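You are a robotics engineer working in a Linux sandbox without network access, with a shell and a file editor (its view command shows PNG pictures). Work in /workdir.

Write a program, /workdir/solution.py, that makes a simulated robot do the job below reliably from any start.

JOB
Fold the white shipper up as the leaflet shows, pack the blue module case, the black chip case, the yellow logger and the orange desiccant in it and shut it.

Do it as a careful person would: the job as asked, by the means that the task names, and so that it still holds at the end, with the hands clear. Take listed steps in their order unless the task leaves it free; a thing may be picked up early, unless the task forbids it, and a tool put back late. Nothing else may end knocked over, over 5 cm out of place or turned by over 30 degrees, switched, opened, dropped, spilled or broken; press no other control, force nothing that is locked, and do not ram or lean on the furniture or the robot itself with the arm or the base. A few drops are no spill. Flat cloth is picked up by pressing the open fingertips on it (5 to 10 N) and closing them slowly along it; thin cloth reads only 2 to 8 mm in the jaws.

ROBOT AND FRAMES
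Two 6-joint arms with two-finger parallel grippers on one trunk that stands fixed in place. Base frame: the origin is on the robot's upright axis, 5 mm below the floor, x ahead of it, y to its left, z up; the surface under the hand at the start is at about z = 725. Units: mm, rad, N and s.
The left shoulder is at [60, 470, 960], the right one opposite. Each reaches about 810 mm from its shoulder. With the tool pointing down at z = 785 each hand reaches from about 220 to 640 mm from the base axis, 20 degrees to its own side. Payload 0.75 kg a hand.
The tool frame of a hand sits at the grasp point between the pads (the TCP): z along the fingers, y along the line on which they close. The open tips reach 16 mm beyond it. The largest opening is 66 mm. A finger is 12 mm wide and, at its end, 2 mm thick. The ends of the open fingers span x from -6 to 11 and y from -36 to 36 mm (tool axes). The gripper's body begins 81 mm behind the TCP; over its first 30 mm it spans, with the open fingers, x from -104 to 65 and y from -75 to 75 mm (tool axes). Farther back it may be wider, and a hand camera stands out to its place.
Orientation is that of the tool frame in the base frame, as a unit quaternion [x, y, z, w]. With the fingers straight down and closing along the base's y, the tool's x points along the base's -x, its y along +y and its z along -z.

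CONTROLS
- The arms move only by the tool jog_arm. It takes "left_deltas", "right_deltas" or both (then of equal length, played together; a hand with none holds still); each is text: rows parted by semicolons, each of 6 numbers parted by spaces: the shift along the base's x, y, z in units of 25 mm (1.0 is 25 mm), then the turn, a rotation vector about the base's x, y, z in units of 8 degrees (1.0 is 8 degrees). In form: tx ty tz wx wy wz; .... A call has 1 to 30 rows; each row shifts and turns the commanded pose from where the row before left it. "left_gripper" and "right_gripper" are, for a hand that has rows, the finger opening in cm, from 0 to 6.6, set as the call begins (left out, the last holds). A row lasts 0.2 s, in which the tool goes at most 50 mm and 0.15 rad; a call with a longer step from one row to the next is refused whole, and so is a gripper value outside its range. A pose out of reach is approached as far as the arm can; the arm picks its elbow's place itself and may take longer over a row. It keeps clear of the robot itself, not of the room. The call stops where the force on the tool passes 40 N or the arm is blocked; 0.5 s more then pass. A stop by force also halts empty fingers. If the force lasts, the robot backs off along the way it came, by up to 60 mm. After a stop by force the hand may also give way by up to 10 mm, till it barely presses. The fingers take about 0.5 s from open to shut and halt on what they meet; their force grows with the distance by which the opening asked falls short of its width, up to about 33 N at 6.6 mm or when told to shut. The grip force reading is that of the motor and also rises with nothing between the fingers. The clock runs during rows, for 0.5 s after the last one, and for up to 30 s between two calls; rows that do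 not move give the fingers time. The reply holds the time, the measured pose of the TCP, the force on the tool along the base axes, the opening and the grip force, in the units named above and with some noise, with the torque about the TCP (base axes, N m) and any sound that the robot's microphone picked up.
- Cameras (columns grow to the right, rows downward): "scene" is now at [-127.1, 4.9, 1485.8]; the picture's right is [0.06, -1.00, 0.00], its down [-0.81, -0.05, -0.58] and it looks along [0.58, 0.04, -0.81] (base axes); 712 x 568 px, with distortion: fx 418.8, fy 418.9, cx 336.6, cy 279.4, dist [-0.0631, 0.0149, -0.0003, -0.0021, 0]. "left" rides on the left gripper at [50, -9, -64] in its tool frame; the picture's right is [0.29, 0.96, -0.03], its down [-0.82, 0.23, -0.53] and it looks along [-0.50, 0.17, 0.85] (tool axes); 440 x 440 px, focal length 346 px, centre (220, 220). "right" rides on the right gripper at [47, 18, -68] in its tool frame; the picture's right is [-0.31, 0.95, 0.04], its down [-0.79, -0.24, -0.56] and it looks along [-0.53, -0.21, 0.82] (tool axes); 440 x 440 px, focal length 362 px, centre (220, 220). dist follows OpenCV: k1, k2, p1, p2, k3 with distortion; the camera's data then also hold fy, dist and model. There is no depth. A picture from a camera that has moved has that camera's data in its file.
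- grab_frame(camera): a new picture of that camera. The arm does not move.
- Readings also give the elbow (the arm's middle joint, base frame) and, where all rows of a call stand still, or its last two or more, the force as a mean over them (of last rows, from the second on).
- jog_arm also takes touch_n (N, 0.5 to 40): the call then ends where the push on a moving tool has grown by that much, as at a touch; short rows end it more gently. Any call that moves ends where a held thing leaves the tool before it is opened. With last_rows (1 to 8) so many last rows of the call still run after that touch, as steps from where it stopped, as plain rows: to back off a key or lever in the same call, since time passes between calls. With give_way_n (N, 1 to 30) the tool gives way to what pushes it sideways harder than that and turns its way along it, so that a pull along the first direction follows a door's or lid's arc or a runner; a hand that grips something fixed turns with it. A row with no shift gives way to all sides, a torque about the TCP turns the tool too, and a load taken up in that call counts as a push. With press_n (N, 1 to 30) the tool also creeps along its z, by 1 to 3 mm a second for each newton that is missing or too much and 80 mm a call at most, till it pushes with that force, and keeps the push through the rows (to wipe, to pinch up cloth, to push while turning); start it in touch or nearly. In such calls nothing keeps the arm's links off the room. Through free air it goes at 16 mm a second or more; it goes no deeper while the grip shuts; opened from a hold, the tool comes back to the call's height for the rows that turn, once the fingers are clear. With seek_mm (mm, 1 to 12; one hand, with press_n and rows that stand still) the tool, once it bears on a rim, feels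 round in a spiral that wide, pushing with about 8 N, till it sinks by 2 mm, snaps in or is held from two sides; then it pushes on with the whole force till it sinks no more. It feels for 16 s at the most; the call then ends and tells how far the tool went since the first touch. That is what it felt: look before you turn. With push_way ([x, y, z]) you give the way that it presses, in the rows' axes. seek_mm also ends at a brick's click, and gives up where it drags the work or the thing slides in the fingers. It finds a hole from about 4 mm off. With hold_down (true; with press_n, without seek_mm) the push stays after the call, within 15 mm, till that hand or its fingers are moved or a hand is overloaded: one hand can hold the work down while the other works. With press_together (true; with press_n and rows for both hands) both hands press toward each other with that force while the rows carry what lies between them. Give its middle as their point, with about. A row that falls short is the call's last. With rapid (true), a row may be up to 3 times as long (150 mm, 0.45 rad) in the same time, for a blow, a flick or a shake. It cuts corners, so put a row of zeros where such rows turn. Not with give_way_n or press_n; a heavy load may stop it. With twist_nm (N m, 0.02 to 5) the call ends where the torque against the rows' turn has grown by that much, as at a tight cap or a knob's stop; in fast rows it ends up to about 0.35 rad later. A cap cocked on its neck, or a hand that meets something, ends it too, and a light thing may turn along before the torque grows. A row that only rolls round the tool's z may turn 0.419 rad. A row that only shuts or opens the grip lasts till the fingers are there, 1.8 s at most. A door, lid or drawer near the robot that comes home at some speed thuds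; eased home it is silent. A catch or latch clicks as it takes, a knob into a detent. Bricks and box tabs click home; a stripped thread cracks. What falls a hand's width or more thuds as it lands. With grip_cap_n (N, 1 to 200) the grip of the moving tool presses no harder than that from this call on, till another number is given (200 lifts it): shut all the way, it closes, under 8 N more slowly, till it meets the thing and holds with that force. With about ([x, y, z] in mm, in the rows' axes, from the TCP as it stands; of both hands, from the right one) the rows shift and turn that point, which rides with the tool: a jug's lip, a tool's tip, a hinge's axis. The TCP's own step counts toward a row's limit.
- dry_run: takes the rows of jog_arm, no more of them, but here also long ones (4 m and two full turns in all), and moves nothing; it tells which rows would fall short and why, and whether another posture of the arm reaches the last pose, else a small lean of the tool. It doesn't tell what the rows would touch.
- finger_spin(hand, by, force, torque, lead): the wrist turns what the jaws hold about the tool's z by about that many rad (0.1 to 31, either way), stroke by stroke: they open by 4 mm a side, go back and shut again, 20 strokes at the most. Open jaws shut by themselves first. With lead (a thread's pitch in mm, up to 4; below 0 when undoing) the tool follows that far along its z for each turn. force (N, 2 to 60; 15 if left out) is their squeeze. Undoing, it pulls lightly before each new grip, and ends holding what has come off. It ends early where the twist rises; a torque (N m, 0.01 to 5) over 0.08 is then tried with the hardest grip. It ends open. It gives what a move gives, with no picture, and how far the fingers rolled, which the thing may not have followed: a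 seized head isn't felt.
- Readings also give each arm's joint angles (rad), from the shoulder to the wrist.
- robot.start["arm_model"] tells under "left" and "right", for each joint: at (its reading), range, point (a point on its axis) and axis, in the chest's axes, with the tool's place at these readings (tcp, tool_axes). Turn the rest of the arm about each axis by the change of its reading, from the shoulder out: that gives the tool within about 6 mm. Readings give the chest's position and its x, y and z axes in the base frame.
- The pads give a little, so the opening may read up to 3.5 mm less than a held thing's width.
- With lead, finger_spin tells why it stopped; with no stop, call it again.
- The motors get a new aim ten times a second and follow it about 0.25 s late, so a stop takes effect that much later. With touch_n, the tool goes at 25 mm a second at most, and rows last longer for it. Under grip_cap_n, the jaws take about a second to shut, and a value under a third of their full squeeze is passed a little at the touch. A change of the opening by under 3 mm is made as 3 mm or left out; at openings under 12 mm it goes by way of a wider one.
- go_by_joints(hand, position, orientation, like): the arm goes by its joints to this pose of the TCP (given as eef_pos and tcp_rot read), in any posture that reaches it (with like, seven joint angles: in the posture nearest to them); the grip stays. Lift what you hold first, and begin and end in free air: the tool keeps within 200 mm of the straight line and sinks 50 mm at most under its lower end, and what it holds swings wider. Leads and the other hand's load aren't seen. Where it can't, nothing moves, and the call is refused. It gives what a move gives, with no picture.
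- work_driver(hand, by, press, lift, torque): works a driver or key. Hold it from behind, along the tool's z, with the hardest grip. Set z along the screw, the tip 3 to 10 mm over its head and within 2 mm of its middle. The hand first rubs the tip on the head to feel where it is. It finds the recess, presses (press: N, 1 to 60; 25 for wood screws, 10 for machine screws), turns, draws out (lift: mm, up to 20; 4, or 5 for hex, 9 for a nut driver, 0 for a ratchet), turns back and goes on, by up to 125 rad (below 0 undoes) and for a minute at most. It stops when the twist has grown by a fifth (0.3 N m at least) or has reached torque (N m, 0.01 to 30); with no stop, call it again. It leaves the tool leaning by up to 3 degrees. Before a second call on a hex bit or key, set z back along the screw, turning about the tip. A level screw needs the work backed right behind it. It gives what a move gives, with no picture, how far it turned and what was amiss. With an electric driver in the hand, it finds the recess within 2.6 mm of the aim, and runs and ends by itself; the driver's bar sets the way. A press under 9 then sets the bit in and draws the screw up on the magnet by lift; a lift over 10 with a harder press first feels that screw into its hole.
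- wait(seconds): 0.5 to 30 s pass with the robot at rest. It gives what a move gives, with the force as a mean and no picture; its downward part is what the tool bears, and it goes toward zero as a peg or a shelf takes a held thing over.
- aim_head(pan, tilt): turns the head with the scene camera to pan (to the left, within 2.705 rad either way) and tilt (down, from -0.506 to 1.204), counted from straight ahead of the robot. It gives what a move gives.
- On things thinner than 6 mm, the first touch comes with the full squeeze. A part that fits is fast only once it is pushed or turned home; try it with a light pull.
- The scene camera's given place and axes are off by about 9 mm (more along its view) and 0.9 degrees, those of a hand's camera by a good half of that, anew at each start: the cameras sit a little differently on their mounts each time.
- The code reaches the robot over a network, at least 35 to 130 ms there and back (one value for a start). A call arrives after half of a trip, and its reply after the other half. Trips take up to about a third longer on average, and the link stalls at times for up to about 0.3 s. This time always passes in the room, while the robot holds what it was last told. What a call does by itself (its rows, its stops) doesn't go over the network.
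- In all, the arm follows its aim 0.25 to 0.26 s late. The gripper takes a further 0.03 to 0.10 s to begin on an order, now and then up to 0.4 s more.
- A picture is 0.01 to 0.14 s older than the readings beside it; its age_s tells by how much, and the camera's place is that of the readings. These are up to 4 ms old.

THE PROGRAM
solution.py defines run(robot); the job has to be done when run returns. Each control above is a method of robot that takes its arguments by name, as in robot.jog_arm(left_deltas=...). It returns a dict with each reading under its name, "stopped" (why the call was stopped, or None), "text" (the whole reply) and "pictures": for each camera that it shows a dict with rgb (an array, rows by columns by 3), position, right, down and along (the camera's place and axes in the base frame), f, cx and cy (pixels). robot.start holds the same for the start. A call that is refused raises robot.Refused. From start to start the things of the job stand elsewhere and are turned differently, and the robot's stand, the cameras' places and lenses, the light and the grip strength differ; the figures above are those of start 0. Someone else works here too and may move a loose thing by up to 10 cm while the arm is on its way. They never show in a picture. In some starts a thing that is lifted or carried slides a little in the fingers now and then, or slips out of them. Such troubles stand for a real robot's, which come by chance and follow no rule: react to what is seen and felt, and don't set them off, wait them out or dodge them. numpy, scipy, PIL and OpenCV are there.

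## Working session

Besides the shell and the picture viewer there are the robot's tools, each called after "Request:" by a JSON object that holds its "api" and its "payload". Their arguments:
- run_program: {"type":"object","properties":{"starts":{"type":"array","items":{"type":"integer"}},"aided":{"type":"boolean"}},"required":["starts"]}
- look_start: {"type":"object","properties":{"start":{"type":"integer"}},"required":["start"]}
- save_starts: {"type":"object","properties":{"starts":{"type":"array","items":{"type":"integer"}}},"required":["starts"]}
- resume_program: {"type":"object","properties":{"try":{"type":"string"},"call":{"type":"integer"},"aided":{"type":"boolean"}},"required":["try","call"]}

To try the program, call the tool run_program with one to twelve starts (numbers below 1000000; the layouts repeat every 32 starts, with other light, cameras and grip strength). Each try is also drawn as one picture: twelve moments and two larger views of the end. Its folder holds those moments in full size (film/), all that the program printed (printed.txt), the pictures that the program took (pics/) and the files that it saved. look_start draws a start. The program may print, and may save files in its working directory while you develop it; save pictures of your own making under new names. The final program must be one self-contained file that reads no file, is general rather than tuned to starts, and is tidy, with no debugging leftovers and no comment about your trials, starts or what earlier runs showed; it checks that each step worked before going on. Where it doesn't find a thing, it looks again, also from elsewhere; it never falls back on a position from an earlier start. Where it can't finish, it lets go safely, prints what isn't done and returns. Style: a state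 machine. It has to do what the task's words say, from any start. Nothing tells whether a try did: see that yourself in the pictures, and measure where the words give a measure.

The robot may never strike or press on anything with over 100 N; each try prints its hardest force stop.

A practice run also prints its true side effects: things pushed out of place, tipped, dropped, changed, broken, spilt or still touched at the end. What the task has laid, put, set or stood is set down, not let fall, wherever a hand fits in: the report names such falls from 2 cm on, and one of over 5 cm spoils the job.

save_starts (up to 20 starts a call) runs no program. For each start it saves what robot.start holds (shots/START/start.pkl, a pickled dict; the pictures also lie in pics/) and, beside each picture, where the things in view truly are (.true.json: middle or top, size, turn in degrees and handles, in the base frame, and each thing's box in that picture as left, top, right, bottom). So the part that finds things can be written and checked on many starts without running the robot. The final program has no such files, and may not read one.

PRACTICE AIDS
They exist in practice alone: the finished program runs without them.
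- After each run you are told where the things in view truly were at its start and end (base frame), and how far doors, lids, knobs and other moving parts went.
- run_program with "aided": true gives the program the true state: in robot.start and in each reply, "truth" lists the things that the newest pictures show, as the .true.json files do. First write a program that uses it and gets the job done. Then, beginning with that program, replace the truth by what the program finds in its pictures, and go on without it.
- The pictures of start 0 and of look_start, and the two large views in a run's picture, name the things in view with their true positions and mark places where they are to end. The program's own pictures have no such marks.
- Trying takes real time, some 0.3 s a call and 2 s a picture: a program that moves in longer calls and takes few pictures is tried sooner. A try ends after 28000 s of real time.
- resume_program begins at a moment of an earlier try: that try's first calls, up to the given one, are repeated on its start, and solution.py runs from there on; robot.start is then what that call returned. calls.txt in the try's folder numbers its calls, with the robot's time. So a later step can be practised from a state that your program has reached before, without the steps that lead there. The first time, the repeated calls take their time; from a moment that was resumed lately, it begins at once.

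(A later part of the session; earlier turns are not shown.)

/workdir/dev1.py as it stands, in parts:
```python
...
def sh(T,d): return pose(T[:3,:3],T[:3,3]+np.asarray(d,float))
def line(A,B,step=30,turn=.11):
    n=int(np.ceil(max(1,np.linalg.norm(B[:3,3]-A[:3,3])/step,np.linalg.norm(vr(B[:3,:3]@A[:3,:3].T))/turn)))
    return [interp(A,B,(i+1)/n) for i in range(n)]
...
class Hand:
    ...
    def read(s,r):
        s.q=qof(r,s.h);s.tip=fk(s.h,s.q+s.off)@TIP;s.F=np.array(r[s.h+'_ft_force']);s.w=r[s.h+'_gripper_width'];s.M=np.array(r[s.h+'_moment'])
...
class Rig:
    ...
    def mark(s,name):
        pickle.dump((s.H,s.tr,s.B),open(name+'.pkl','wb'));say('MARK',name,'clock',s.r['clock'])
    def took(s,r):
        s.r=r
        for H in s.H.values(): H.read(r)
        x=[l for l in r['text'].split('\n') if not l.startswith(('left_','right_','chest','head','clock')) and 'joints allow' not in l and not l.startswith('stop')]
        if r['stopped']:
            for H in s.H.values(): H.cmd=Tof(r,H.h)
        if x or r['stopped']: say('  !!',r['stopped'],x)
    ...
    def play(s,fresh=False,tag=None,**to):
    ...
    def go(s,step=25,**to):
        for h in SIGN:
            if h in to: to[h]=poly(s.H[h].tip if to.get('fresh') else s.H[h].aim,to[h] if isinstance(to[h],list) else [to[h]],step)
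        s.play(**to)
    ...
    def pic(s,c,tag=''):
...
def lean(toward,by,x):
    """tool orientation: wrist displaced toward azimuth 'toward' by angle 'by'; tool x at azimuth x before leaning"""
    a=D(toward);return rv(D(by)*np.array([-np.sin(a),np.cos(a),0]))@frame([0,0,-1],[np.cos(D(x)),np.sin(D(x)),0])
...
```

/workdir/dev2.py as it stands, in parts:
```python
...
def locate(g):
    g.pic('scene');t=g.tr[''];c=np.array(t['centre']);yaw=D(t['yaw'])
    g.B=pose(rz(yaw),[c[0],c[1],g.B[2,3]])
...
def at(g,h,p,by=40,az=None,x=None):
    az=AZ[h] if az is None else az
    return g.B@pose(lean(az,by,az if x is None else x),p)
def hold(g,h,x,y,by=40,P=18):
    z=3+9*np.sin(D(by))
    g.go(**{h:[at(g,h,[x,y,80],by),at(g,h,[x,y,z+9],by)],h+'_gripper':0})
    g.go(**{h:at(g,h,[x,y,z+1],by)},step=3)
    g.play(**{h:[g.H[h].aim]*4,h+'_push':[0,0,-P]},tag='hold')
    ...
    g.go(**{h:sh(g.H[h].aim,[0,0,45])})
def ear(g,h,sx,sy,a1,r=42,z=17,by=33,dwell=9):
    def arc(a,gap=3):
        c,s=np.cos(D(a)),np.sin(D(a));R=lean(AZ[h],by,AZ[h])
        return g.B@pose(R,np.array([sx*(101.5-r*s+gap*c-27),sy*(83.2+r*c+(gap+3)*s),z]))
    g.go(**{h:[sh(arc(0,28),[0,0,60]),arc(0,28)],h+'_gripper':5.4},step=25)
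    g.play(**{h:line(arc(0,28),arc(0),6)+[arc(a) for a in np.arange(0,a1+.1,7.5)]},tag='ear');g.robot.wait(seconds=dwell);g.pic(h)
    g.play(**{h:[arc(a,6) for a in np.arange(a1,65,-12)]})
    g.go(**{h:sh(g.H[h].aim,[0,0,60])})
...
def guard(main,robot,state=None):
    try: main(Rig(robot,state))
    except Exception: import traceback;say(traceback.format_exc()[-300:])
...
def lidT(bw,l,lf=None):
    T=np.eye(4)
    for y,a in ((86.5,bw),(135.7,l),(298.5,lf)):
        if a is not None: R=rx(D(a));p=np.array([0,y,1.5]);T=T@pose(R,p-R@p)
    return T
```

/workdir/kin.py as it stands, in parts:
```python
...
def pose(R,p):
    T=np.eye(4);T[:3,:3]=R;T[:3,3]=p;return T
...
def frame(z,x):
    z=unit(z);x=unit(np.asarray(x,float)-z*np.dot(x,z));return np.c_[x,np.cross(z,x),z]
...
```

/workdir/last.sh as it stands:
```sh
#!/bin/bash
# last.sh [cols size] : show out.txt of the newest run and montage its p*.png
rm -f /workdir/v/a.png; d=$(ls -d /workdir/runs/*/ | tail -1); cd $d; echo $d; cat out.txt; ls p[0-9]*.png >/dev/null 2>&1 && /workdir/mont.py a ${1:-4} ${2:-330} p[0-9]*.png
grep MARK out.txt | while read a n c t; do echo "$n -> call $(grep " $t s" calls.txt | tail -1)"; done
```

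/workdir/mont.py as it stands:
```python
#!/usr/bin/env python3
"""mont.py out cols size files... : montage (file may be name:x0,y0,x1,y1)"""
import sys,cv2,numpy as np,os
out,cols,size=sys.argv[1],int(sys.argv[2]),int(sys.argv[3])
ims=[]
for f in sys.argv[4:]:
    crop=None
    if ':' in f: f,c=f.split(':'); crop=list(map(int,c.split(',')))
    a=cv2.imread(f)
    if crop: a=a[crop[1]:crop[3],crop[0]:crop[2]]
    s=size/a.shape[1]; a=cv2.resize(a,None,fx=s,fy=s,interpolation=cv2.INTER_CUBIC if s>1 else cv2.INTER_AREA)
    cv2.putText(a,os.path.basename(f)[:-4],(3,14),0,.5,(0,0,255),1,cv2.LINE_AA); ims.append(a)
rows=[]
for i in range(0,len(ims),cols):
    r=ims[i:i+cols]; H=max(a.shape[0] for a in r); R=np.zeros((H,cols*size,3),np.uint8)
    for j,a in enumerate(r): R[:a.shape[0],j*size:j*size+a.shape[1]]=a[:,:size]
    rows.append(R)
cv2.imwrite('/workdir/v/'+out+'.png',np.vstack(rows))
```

View /workdir/v/a.png

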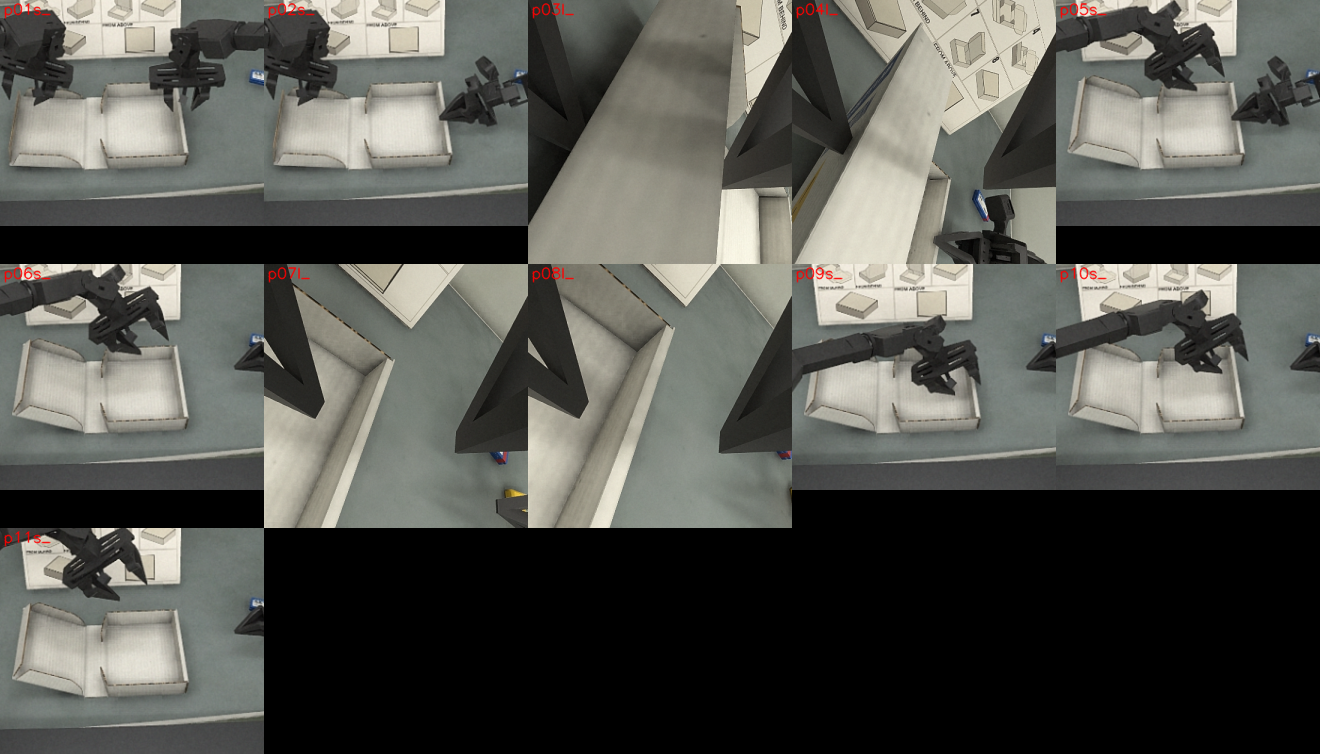

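```bash
cd /workdir
cat > solution.py <<'E'
import sys; sys.path.insert(0,'/workdir')
from dev2 import *
def main(g):
    hold(g,'right',25,-35,30,15)
    G0=pose(lean(90,35,90),[-95,168,9])
    G=lambda bw,l:g.B@lidT(bw,l)@G0
    g.go(left=[sh(G(0,0),[0,0,70]),G(0,0)],left_gripper=3);g.play(left=[g.L.aim],left_gripper=0,grip_cap_n=200)
    for a,b in ((0,30),(30,60),(60,92)):
        g.play(left=[G(t,-.45*t) for t in range(a,b+1,2)],tag='lift');g.pic('scene')
    g.took(g.robot.wait(seconds=10));g.pic('scene');g.mark('bw')
    g.play(left=[G(t,-.45*t) for t in range(92,69,-3)],tag='back');g.play(left=[g.L.aim],left_gripper=3);g.pic('left');g.go(left=g.L.aim@pose(np.eye(3),[0,0,-60]));g.pic('scene');g.mark('up')
def run(robot): guard(main,robot,'041_start7/lid')
E
```

```text
(no output)
```

Request:
{"api": "resume_program", "payload": {"try": "041_start7", "call": 239, "aided": true}}

```text
start 7: the program ran to its end; ended at 588 s after 18 calls; force stops 0; side effects: shipper is still touched; picture: runs/044_start7/film.png
truly, at the start (base frame, mm): white shipper middle [443.0, -56.0, 717.0], turned 11.0 degrees; blue module case middle [545.0, -388.0, 723.0], turned -109.0 degrees; white shipper inside top [443.0, -55.0, 718.0], turned 11.0 degrees; black chip case middle [335.0, 446.0, 724.0], turned 71.0 degrees; yellow logger middle [459.0, -474.0, 724.0], turned 98.0 degrees; orange desiccant middle [458.0, 402.0, 724.0], turned -28.0 degrees; white shipper left front ear middle [340.0, -190.0, 717.0], turned to -0.0 degrees (shut 90.0, open 0.0); white shipper front wall middle [463.0, -166.0, 717.0], turned to -0.0 degrees (shut 90.0, open 0.0); white shipper wall top middle [469.0, -193.0, 717.0], turned to -0.0 degrees (shut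 90.0, open 0.0); white shipper inner wall middle [474.0, -220.0, 717.0], turned to -0.0 degrees (shut 90.0, open 0.0); white shipper left side middle [319.0, -80.0, 717.0], turned to 0.0 degrees (shut 90.0, open 0.0); white shipper lid middle [403.0, 157.0, 717.0], turned to 0.0 degrees (shut 90.0, open 0.0); white shipper lid flap middle [384.0, 257.0, 717.0], turned to 0.0 degrees (shut 90.0, open 0.0); white shipper left lid wing middle [288.0, 139.0, 717.0], turned to 0.0 degrees (shut 90.0, open 0.0); white shipper back wall middle [422.0, 53.0, 717.0], turned to -0.0 degrees (shut 90.0, open 0.0); white shipper right lid wing middle [516.0, 182.0, 717.0], turned to 0.0 degrees (shut 90.0, open 0.0)
truly, at the end (base frame, mm): white shipper middle [410.0, -66.0, 717.0], turned 2.0 degrees; blue module case middle [545.0, -388.0, 723.0], turned -109.0 degrees; white shipper inside top [410.0, -65.0, 718.0], turned 2.0 degrees; black chip case middle [335.0, 446.0, 724.0], turned 71.0 degrees; yellow logger middle [459.0, -474.0, 724.0], turned 98.0 degrees; orange desiccant middle [458.0, 402.0, 724.0], turned -28.0 degrees; white shipper inner wall middle [412.0, -146.0, 742.0], turned to 90.1 degrees (shut 90.0, open 0.0); white shipper front wall middle [412.0, -153.0, 741.0], turned to 89.4 degrees (shut 90.0, open 0.0); white shipper wall top middle [412.0, -150.0, 766.0], turned to 89.0 degrees (shut 90.0, open 0.0); white shipper right side middle [512.0, -63.0, 741.0], turned to 89.1 degrees (shut 90.0, open 0.0); white shipper left front ear middle [340.0, -152.0, 742.0], turned to 89.6 degrees (shut 90.0, open 0.0); white shipper left lid wing middle [306.0, 136.0, 772.0], turned to 88.7 degrees (shut 90.0, open 0.0); white shipper left side middle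 [308.0, -69.0, 741.0], turned to 89.1 degrees (shut 90.0, open 0.0); white shipper right back ear middle [482.0, 26.0, 742.0], turned to 76.2 degrees (shut 90.0, open 0.0); white shipper left back ear middle [332.0, 22.0, 742.0], turned to 74.5 degrees (shut 90.0, open 0.0); white shipper back wall middle [406.0, 45.0, 719.0], turned to 4.1 degrees (shut 90.0, open 0.0)
truly, parts that move: white shipper left front ear turns from 90 (shut) to 0 (open) degrees: -0 at the start, -0 to 90.1 on the way, 89.6 at the end; white shipper front wall turns from 90 (shut) to 0 (open) degrees: -0 at the start, -0 to 90.6 on the way, 89.4 at the end; white shipper wall top turns from 90 (shut) to 0 (open) degrees: -0 at the start, -0 to 89.9 on the way, 89 at the end; white shipper inner wall turns from 90 (shut) to 0 (open) degrees: -0 at the start, -0 to 97.8 on the way, 90.1 at the end; white shipper left side turns from 90 (shut) to 0 (open) degrees: 0 at the start, 0 to 89.1 on the way, 89.1 at the end; white shipper lid turns from 90 (shut) to 0 (open) degrees: 0 at the start, 0 to 59 on the way, 19.7 at the end; white shipper lid flap turns from 90 (shut) to 0 (open) degrees: 0 at the start, 0 to 96.7 on the way, 96.6 at the end; white shipper left lid wing turns from 90 (shut) to 0 (open) degrees: 0 at the start, 0 to 97.7 on the way, 88.7 at the end
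```

```bash
cd /workdir && ./last.sh 3 330 | sed -E 's/ (lfe|rfe|ls|rs|fw|iw)=[0-9.]*//g'
```

```text
/workdir/runs/044_start7/
hold r aim [ 25.  -35.    8.5] err [0.6 5.7 5.8] F [-3. -2. 26.] w 0.0
lift l aim [-95.  157.9  42.5] err [ 1.1  6.4 -4.5] F [-1.  4. -7.] w 1.8
   pic 1 s  [406.0, -54.0, 720.0] 1.0 2 bw=11.6 lbe=74.3 llw=90.2 l=3.4 wt=89.9
lift l aim [-95.  134.1  68. ] err [ 3.5 17.3 -9.3] F [-9. 19.  2.] w 1.8
   pic 2 s  [409.0, -59.0, 723.0] 1.0 4 bw=13.7 lbe=75.2 llw=90.9 l=17.4 wt=89.1
lift l aim [-95.   99.5  80.4] err [ 4.2 16.7 -8.4] F [-10.  25.  -1.] w 1.8
   pic 3 s  [410.0, -61.0, 723.0] 1.0 4 bw=16.0 lbe=77.0 llw=91.2 l=59.0 wt=89.1
   pic 4 s  [411.0, -63.0, 722.0] 1.0 3 bw=21.2 lbe=80.5 llw=90.1 l=54.3 wt=89.0
MARK bw clock 582.2
back l aim [-95.  122.9  74.2] err [ 2.3 -2.3 -1.3] F [  6. -11.  -7.] w 1.8
   pic 5 l  [410.0, -66.0, 717.0] 2.0 0 bw=4.1 lbe=74.5 llw=88.7 l=19.7 lf=96.6 rlw=99.5 wt=89.0
   pic 6 s  [410.0, -66.0, 717.0] 2.0 0 bw=4.1 lbe=74.5 llw=88.7 rbe=76.2 wt=89.0
MARK up clock 587.5
bw -> call 251 582.2 s wait
up -> call 256 587.5 s jog_arm
```

```bash
cd /workdir
cat > solution.py <<'E'
import sys; sys.path.insert(0,'/workdir')
from dev2 import *
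def main(g):
    hold(g,'right',0,-25,22,15)
    g.go(left=at(g,'left',[0,200,110],33))
    for sx in (-1,1): ear(g,'left',sx,1,158,by=25)
    locate(g);g.mark('be')
    G=lambda t,y=328:g.B@lidT(t*.6,t*.4,97)@pose(frame([0,-1,0],[-1,0,0]),[0,y,1.5])
    g.go(left=[G(0,390),G(0)],left_gripper=3);g.play(left=[g.L.aim],left_gripper=0,grip_cap_n=12)
    g.play(left=[G(t) for t in range(0,46,3)],tag='lift');g.robot.wait(seconds=4);g.pic('scene')
    g.play(left=[G(t) for t in range(45,19,-5)]);g.play(left=[g.L.aim],left_gripper=5);g.go(left=G(20,370),grip_cap_n=200);g.pic('scene');g.mark('up')
    K=lambda bw,l,by,s=278,d=0:at(g,'left',app(lidT(bw,l),[0,s,d]),by,90,180)@pose(np.eye(3),[0,-33,0])
    g.go(left=[at(g,'left',[0,300,150],20,90,180),K(0,1,55,350),K(0,2,55)],left_gripper=6.6,tag='in');g.pic('left')
    g.play(left=[K(t,3+.75*t,55) for t in range(0,41,2)],tag='a');g.pic('scene')
    g.play(left=[K(t,3+.75*t,55-(t-40)/2) for t in range(40,65,2)],tag='b');g.pic('scene');g.mark('half')
def run(robot): guard(main,robot,'041_start7/lid')
E
```

```text
(no output)
```

Request:
{"api": "resume_program", "payload": {"try": "041_start7", "call": 239, "aided": true}}

```text
start 7: the program ran to its end; ended at 637 s after 32 calls; force stops 0; side effects: shipper is still touched; picture: runs/045_start7/film.png
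truly, at the start (base frame, mm): white shipper middle [443.0, -56.0, 717.0], turned 11.0 degrees; blue module case middle [545.0, -388.0, 723.0], turned -109.0 degrees; white shipper inside top [443.0, -55.0, 718.0], turned 11.0 degrees; black chip case middle [335.0, 446.0, 724.0], turned 71.0 degrees; yellow logger middle [459.0, -474.0, 724.0], turned 98.0 degrees; orange desiccant middle [458.0, 402.0, 724.0], turned -28.0 degrees; white shipper left front ear middle [340.0, -190.0, 717.0], turned to -0.0 degrees (shut 90.0, open 0.0); white shipper front wall middle [463.0, -166.0, 717.0], turned to -0.0 degrees (shut 90.0, open 0.0); white shipper wall top middle [469.0, -193.0, 717.0], turned to -0.0 degrees (shut 90.0, open 0.0); white shipper inner wall middle [474.0, -220.0, 717.0], turned to -0.0 degrees (shut 90.0, open 0.0); white shipper left side middle [319.0, -80.0, 717.0], turned to 0.0 degrees (shut 90.0, open 0.0); white shipper lid middle [403.0, 157.0, 717.0], turned to 0.0 degrees (shut 90.0, open 0.0); white shipper lid flap middle [384.0, 257.0, 717.0], turned to 0.0 degrees (shut 90.0, open 0.0); white shipper left lid wing middle [288.0, 139.0, 717.0], turned to 0.0 degrees (shut 90.0, open 0.0); white shipper back wall middle [422.0, 53.0, 717.0], turned to -0.0 degrees (shut 90.0, open 0.0); white shipper right lid wing middle [516.0, 182.0, 717.0], turned to 0.0 degrees (shut 90.0, open 0.0)
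truly, at the end (base frame, mm): white shipper middle [411.0, -58.0, 717.0], turned 1.0 degrees; blue module case middle [545.0, -388.0, 723.0], turned -109.0 degrees; white shipper inside top [411.0, -56.0, 718.0], turned 1.0 degrees; black chip case middle [335.0, 446.0, 724.0], turned 71.0 degrees; yellow logger middle [459.0, -474.0, 724.0], turned 98.0 degrees; orange desiccant middle [458.0, 402.0, 724.0], turned -28.0 degrees; white shipper inner wall middle [413.0, -138.0, 743.0], turned to 97.8 degrees (shut 90.0, open 0.0); white shipper front wall middle [413.0, -145.0, 741.0], turned to 89.5 degrees (shut 90.0, open 0.0); white shipper wall top middle [413.0, -142.0, 766.0], turned to 81.2 degrees (shut 90.0, open 0.0); white shipper right front ear middle [485.0, -140.0, 742.0], turned to 89.6 degrees (shut 90.0, open 0.0); white shipper left side middle [309.0, -60.0, 741.0], turned to 88.6 degrees (shut 90.0, open 0.0); white shipper right side middle [513.0, -56.0, 741.0], turned to 88.9 degrees (shut 90.0, open 0.0); white shipper right back ear middle [484.0, 24.0, 742.0], turned to 96.7 degrees (shut 90.0, open 0.0); white shipper left back ear middle [333.0, 31.0, 742.0], turned to 74.5 degrees (shut 90.0, open 0.0); white shipper back wall middle [409.0, 53.0, 717.0], turned to 0.0 degrees (shut 90.0, open 0.0); white shipper lid middle [406.0, 150.0, 755.0], turned to 27.9 degrees (shut 90.0, open 0.0)
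truly, parts that move: white shipper left front ear turns from 90 (shut) to 0 (open) degrees: -0 at the start, -0 to 89.6 on the way, 89.6 at the end; white shipper front wall turns from 90 (shut) to 0 (open) degrees: -0 at the start, -0 to 89.5 on the way, 89.5 at the end; white shipper wall top turns from 90 (shut) to 0 (open) degrees: -0 at the start, -0 to 81.3 on the way, 81.2 at the end; white shipper inner wall turns from 90 (shut) to 0 (open) degrees: -0 at the start, -0 to 97.8 on the way, 97.8 at the end; white shipper left side turns from 90 (shut) to 0 (open) degrees: 0 at the start, 0 to 88.9 on the way, 88.6 at the end; white shipper lid turns from 90 (shut) to 0 (open) degrees: 0 at the start, 0 to 60.4 on the way, 27.9 at the end; white shipper lid flap turns from 90 (shut) to 0 (open) degrees: 0 at the start, 0 to 102 on the way, 96.9 at the end; white shipper left lid wing turns from 90 (shut) to 0 (open) degrees: 0 at the start, 0 to 97.7 on the way, 97.7 at the end
```

```bash
cd /workdir && ./last.sh 4 330 | sed -E 's/ (lfe|rfe|ls|rs|fw|iw)=[0-9.]*//g'
```

```text
/workdir/runs/045_start7/
hold r aim [ -0.  -25.    7.4] err [-1.2  2.  -1.9] F [-3. -4. 22.] w 0.0
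ear l aim [-55.7  46.7  17. ] err [33.3 23.4 -2.3] F [-4. 23.  5.] w 55.0
   pic 1 l  [411.0, -59.0, 717.0] 1.0 0 lbe=104.8 llw=97.7 rlw=99.6 wt=81.3
ear l aim [55.7 46.7 17. ] err [ 3.   3.4 -1. ] F [-9. 10.  3.] w 54.9
   pic 2 l  [411.0, -59.0, 717.0] 1.0 0 lbe=74.5 rbe=162.1 rlw=99.6 wt=81.3
   pic 3 s  [411.0, -59.0, 717.0] 1.0 0 lbe=74.5 rbe=96.8 rlw=99.6 wt=81.3
MARK be clock 602.2
lift l aim [  0.  222.2 157.1] err [-1.2 -0.7 -3.4] F [-6. 11. -3.] w 2.2
   pic 4 s  [411.0, -58.0, 717.0] 1.0 0 llw=97.7 l=31.4 lf=92.4 rbe=96.7 rlw=99.6 wt=81.2
   pic 5 s  [411.0, -58.0, 717.0] 1.0 0 lbe=74.5 l=10.8 lf=93.5 rbe=96.7 wt=81.2
MARK up clock 623.4
in l aim [  0. 259.  32.] err [-0.5  1.6 -1.1] F [-6.  6.  9.] w 65.4
   pic 6 l  [411.0, -58.0, 717.0] 1.0 0 llw=97.7 l=12.1 lf=99.3 rlw=99.6 wt=81.2
a l aim [  0.  148.3 195.8] err [ 0.7  3.2 -5.4] F [-6.  5.  1.] w 65.9
   pic 7 s  [411.0, -58.0, 717.0] 1.0 0 l=60.4 lf=96.9 rbe=96.7 rlw=99.6 wt=81.2
b l aim [  0.   25.2 197.8] err [ 1.5 -0.1 -2.7] F [-6.  7.  0.] w 65.9
   pic 8 s  [411.0, -58.0, 717.0] 1.0 0 lbe=74.5 l=27.9 rbe=96.7 wt=81.2
MARK half clock 636.4
be -> call 255 602.2 s jog_arm
up -> call 264 623.4 s jog_arm
half -> call 270 636.4 s jog_arm
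```

View /workdir/v/a.png

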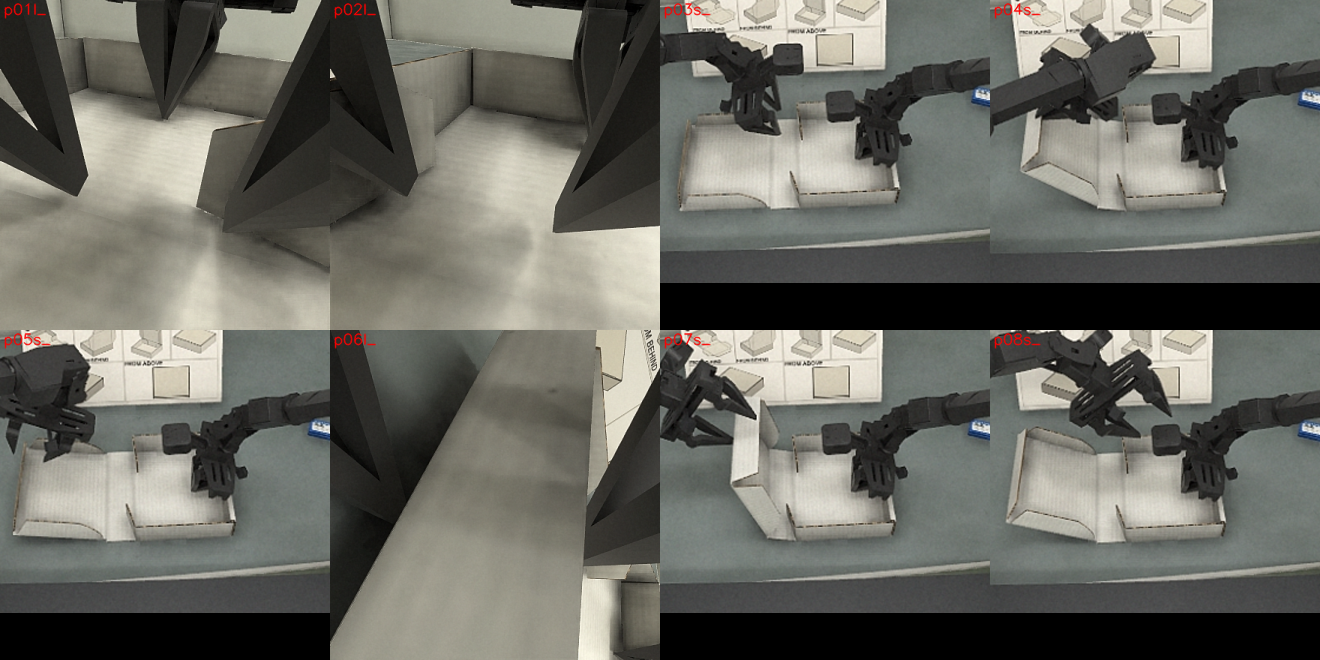

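```bash
cd /workdir && python3 - <<'E'
s=open('dev2.py').read()
s=s.replace("by=33,dwell=9):","by=33,dwell=9,a0=0):").replace("sh(arc(0,28),[0,0,60]),arc(0,28)","sh(arc(a0,28),[0,0,60]),arc(a0,28)").replace("line(arc(0,28),arc(0),6)+[arc(a) for a in np.arange(0,","line(arc(a0,28),arc(a0),6)+[arc(a) for a in np.arange(a0,")
open('dev2.py','w').write(s)
s=open('solution.py').read()
s=s.replace("""    hold(g,'right',0,-25,22,15)
    g.go(left=at(g,'left',[0,200,110],33))
    for sx in (-1,1): ear(g,'left',sx,1,158,by=25)""","""    g.go(left=at(g,'left',[0,150,90],40))
    ear(g,'left',-1,1,150,by=42,a0=60)""").replace("041_start7/lid","045_start7/be")
open('solution.py','w').write(s)
E
```

```text
(no output)
```

Request:
{"api": "resume_program", "payload": {"try": "045_start7", "call": 255, "aided": true}}

```text
start 7: the program ran to its end; ended at 658 s after 23 calls; force stops 0; side effects: shipper is still touched; shipper lid is still touched; picture: runs/046_start7/film.png
truly, at the start (base frame, mm): white shipper middle [443.0, -56.0, 717.0], turned 11.0 degrees; blue module case middle [545.0, -388.0, 723.0], turned -109.0 degrees; white shipper inside top [443.0, -55.0, 718.0], turned 11.0 degrees; black chip case middle [335.0, 446.0, 724.0], turned 71.0 degrees; yellow logger middle [459.0, -474.0, 724.0], turned 98.0 degrees; orange desiccant middle [458.0, 402.0, 724.0], turned -28.0 degrees; white shipper left front ear middle [340.0, -190.0, 717.0], turned to -0.0 degrees (shut 90.0, open 0.0); white shipper front wall middle [463.0, -166.0, 717.0], turned to -0.0 degrees (shut 90.0, open 0.0); white shipper wall top middle [469.0, -193.0, 717.0], turned to -0.0 degrees (shut 90.0, open 0.0); white shipper inner wall middle [474.0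, -220.0, 717.0], turned to -0.0 degrees (shut 90.0, open 0.0); white shipper left side middle [319.0, -80.0, 717.0], turned to 0.0 degrees (shut 90.0, open 0.0); white shipper lid middle [403.0, 157.0, 717.0], turned to 0.0 degrees (shut 90.0, open 0.0); white shipper lid flap middle [384.0, 257.0, 717.0], turned to 0.0 degrees (shut 90.0, open 0.0); white shipper left lid wing middle [288.0, 139.0, 717.0], turned to 0.0 degrees (shut 90.0, open 0.0); white shipper back wall middle [422.0, 53.0, 717.0], turned to -0.0 degrees (shut 90.0, open 0.0); white shipper right lid wing middle [516.0, 182.0, 717.0], turned to 0.0 degrees (shut 90.0, open 0.0)
truly, at the end (base frame, mm): white shipper middle [411.0, -58.0, 717.0], turned 1.0 degrees; blue module case middle [545.0, -388.0, 723.0], turned -109.0 degrees; white shipper inside top [411.0, -57.0, 718.0], turned 1.0 degrees; black chip case middle [335.0, 446.0, 724.0], turned 71.0 degrees; yellow logger middle [459.0, -474.0, 724.0], turned 98.0 degrees; orange desiccant middle [458.0, 402.0, 724.0], turned -28.0 degrees; white shipper lid flap middle [411.0, -34.0, 915.0], turned to 96.8 degrees (shut 90.0, open 0.0); white shipper inner wall middle [413.0, -138.0, 743.0], turned to 97.8 degrees (shut 90.0, open 0.0); white shipper front wall middle [413.0, -145.0, 741.0], turned to 89.5 degrees (shut 90.0, open 0.0); white shipper wall top middle [413.0, -142.0, 766.0], turned to 81.2 degrees (shut 90.0, open 0.0); white shipper lid middle [410.0, 6.0, 845.0], turned to 14.8 degrees (shut 90.0, open 0.0); white shipper right front ear middle [485.0, -140.0, 742.0], turned to 89.6 degrees (shut 90.0, open 0.0); white shipper left side middle [309.0, -60.0, 741.0], turned to 88.9 degrees (shut 90.0, open 0.0);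 white shipper right side middle [513.0, -56.0, 741.0], turned to 88.8 degrees (shut 90.0, open 0.0); white shipper back wall middle [409.0, 28.0, 741.0], turned to 90.5 degrees (shut 90.0, open 0.0); white shipper right lid wing middle [504.0, -11.0, 843.0], turned to 99.6 degrees (shut 90.0, open 0.0)
truly, parts that move: white shipper left front ear turns from 90 (shut) to 0 (open) degrees: -0 at the start, -0 to 89.6 on the way, 89.6 at the end; white shipper front wall turns from 90 (shut) to 0 (open) degrees: -0 at the start, -0 to 89.5 on the way, 89.5 at the end; white shipper wall top turns from 90 (shut) to 0 (open) degrees: -0 at the start, -0 to 81.3 on the way, 81.2 at the end; white shipper inner wall turns from 90 (shut) to 0 (open) degrees: -0 at the start, -0 to 97.8 on the way, 97.8 at the end; white shipper left side turns from 90 (shut) to 0 (open) degrees: 0 at the start, 0 to 88.9 on the way, 88.9 at the end; white shipper lid turns from 90 (shut) to 0 (open) degrees: 0 at the start, -1.7 to 14.8 on the way, 14.8 at the end; white shipper lid flap turns from 90 (shut) to 0 (open) degrees: 0 at the start, 0 to 101 on the way, 96.8 at the end; white shipper left lid wing turns from 90 (shut) to 0 (open) degrees: 0 at the start, 0 to 98.2 on the way, 97.7 at the end
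```

```bash
cd /workdir && ./last.sh 4 330 | sed -E 's/ (lfe|rfe|ls|rs|fw|iw)=[0-9.]*//g'
```

```text
/workdir/runs/046_start7/
ear l aim [-50.9  49.8  17. ] err [ 5.5  4.7 -1.7] F [-2.  7.  4.] w 54.9
   pic 1 l  [411.0, -59.0, 717.0] 1.0 0 lbe=148.4 llw=97.7 lf=96.7 rlw=99.6 wt=81.2
   pic 2 s  [411.0, -59.0, 717.0] 1.0 0 lbe=88.4 llw=97.7 rbe=96.8 wt=81.2
MARK be clock 623.6
lift l aim [  0.  222.2 157.1] err [ 1.1  1.3 -0.5] F [-7. 12.  0.] w 2.2
   pic 3 s  [411.0, -58.0, 717.0] 1.0 0 lbe=88.4 llw=97.7 l=13.4 lf=98.1 rbe=96.7 rlw=99.6 wt=81.2
   pic 4 s  [411.0, -58.0, 717.0] 1.0 0 bw=7.6 lbe=88.4 l=-1.7 lf=96.8 rbe=96.7 wt=81.2
MARK up clock 644.9
in l aim [  0. 259.  32.] err [-1.9  1.6 -1.2] F [-6.  5.  9.] w 65.7
   pic 5 l  [411.0, -58.0, 717.0] 1.0 0 llw=97.7 lf=98.6 rlw=99.6 wt=81.2
a l aim [  0.  148.3 195.8] err [ 2.4  3.9 -4.1] F [-5.  5.  2.] w 65.9
   pic 6 s  [411.0, -58.0, 717.0] 1.0 0 llw=97.7 l=11.6 lf=96.8 rlw=99.6 wt=81.2
b l aim [  0.   25.2 197.8] err [ 4.7  3.  -2.1] F [-7.  9. -1.] w 65.9
   pic 7 s  [411.0, -58.0, 717.0] 1.0 0 bw=90.5 l=14.8 lf=96.8 rlw=99.6 wt=81.2
MARK half clock 657.9
be -> call 262 623.6 s jog_arm
up -> call 271 644.9 s jog_arm
half -> call 277 657.9 s jog_arm
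```

```bash
cd /workdir && ls && cat solution.py
```

```text
__pycache__
c1.py
c2.py
c3.py
c4.py
c5.py
dev0.py
dev1.py
dev2.py
geo.py
kin.py
last.sh
mont.py
o1.py
o2.py
pics
runs
shots
solution.py
start0
util.py
v
vis0.py
import sys; sys.path.insert(0,'/workdir')
from dev2 import *
def main(g):
    g.go(left=at(g,'left',[0,150,90],40))
    ear(g,'left',-1,1,150,by=42,a0=60)
    locate(g);g.mark('be')
    G=lambda t,y=328:g.B@lidT(t*.6,t*.4,97)@pose(frame([0,-1,0],[-1,0,0]),[0,y,1.5])
    g.go(left=[G(0,390),G(0)],left_gripper=3);g.play(left=[g.L.aim],left_gripper=0,grip_cap_n=12)
    g.play(left=[G(t) for t in range(0,46,3)],tag='lift');g.robot.wait(seconds=4);g.pic('scene')
    g.play(left=[G(t) for t in range(45,19,-5)]);g.play(left=[g.L.aim],left_gripper=5);g.go(left=G(20,370),grip_cap_n=200);g.pic('scene');g.mark('up')
    K=lambda bw,l,by,s=278,d=0:at(g,'left',app(lidT(bw,l),[0,s,d]),by,90,180)@pose(np.eye(3),[0,-33,0])
    g.go(left=[at(g,'left',[0,300,150],20,90,180),K(0,1,55,350),K(0,2,55)],left_gripper=6.6,tag='in');g.pic('left')
    g.play(left=[K(t,3+.75*t,55) for t in range(0,41,2)],tag='a');g.pic('scene')
    g.play(left=[K(t,3+.75*t,55-(t-40)/2) for t in range(40,65,2)],tag='b');g.pic('scene');g.mark('half')
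def run(robot): guard(main,robot,'045_start7/be')
```

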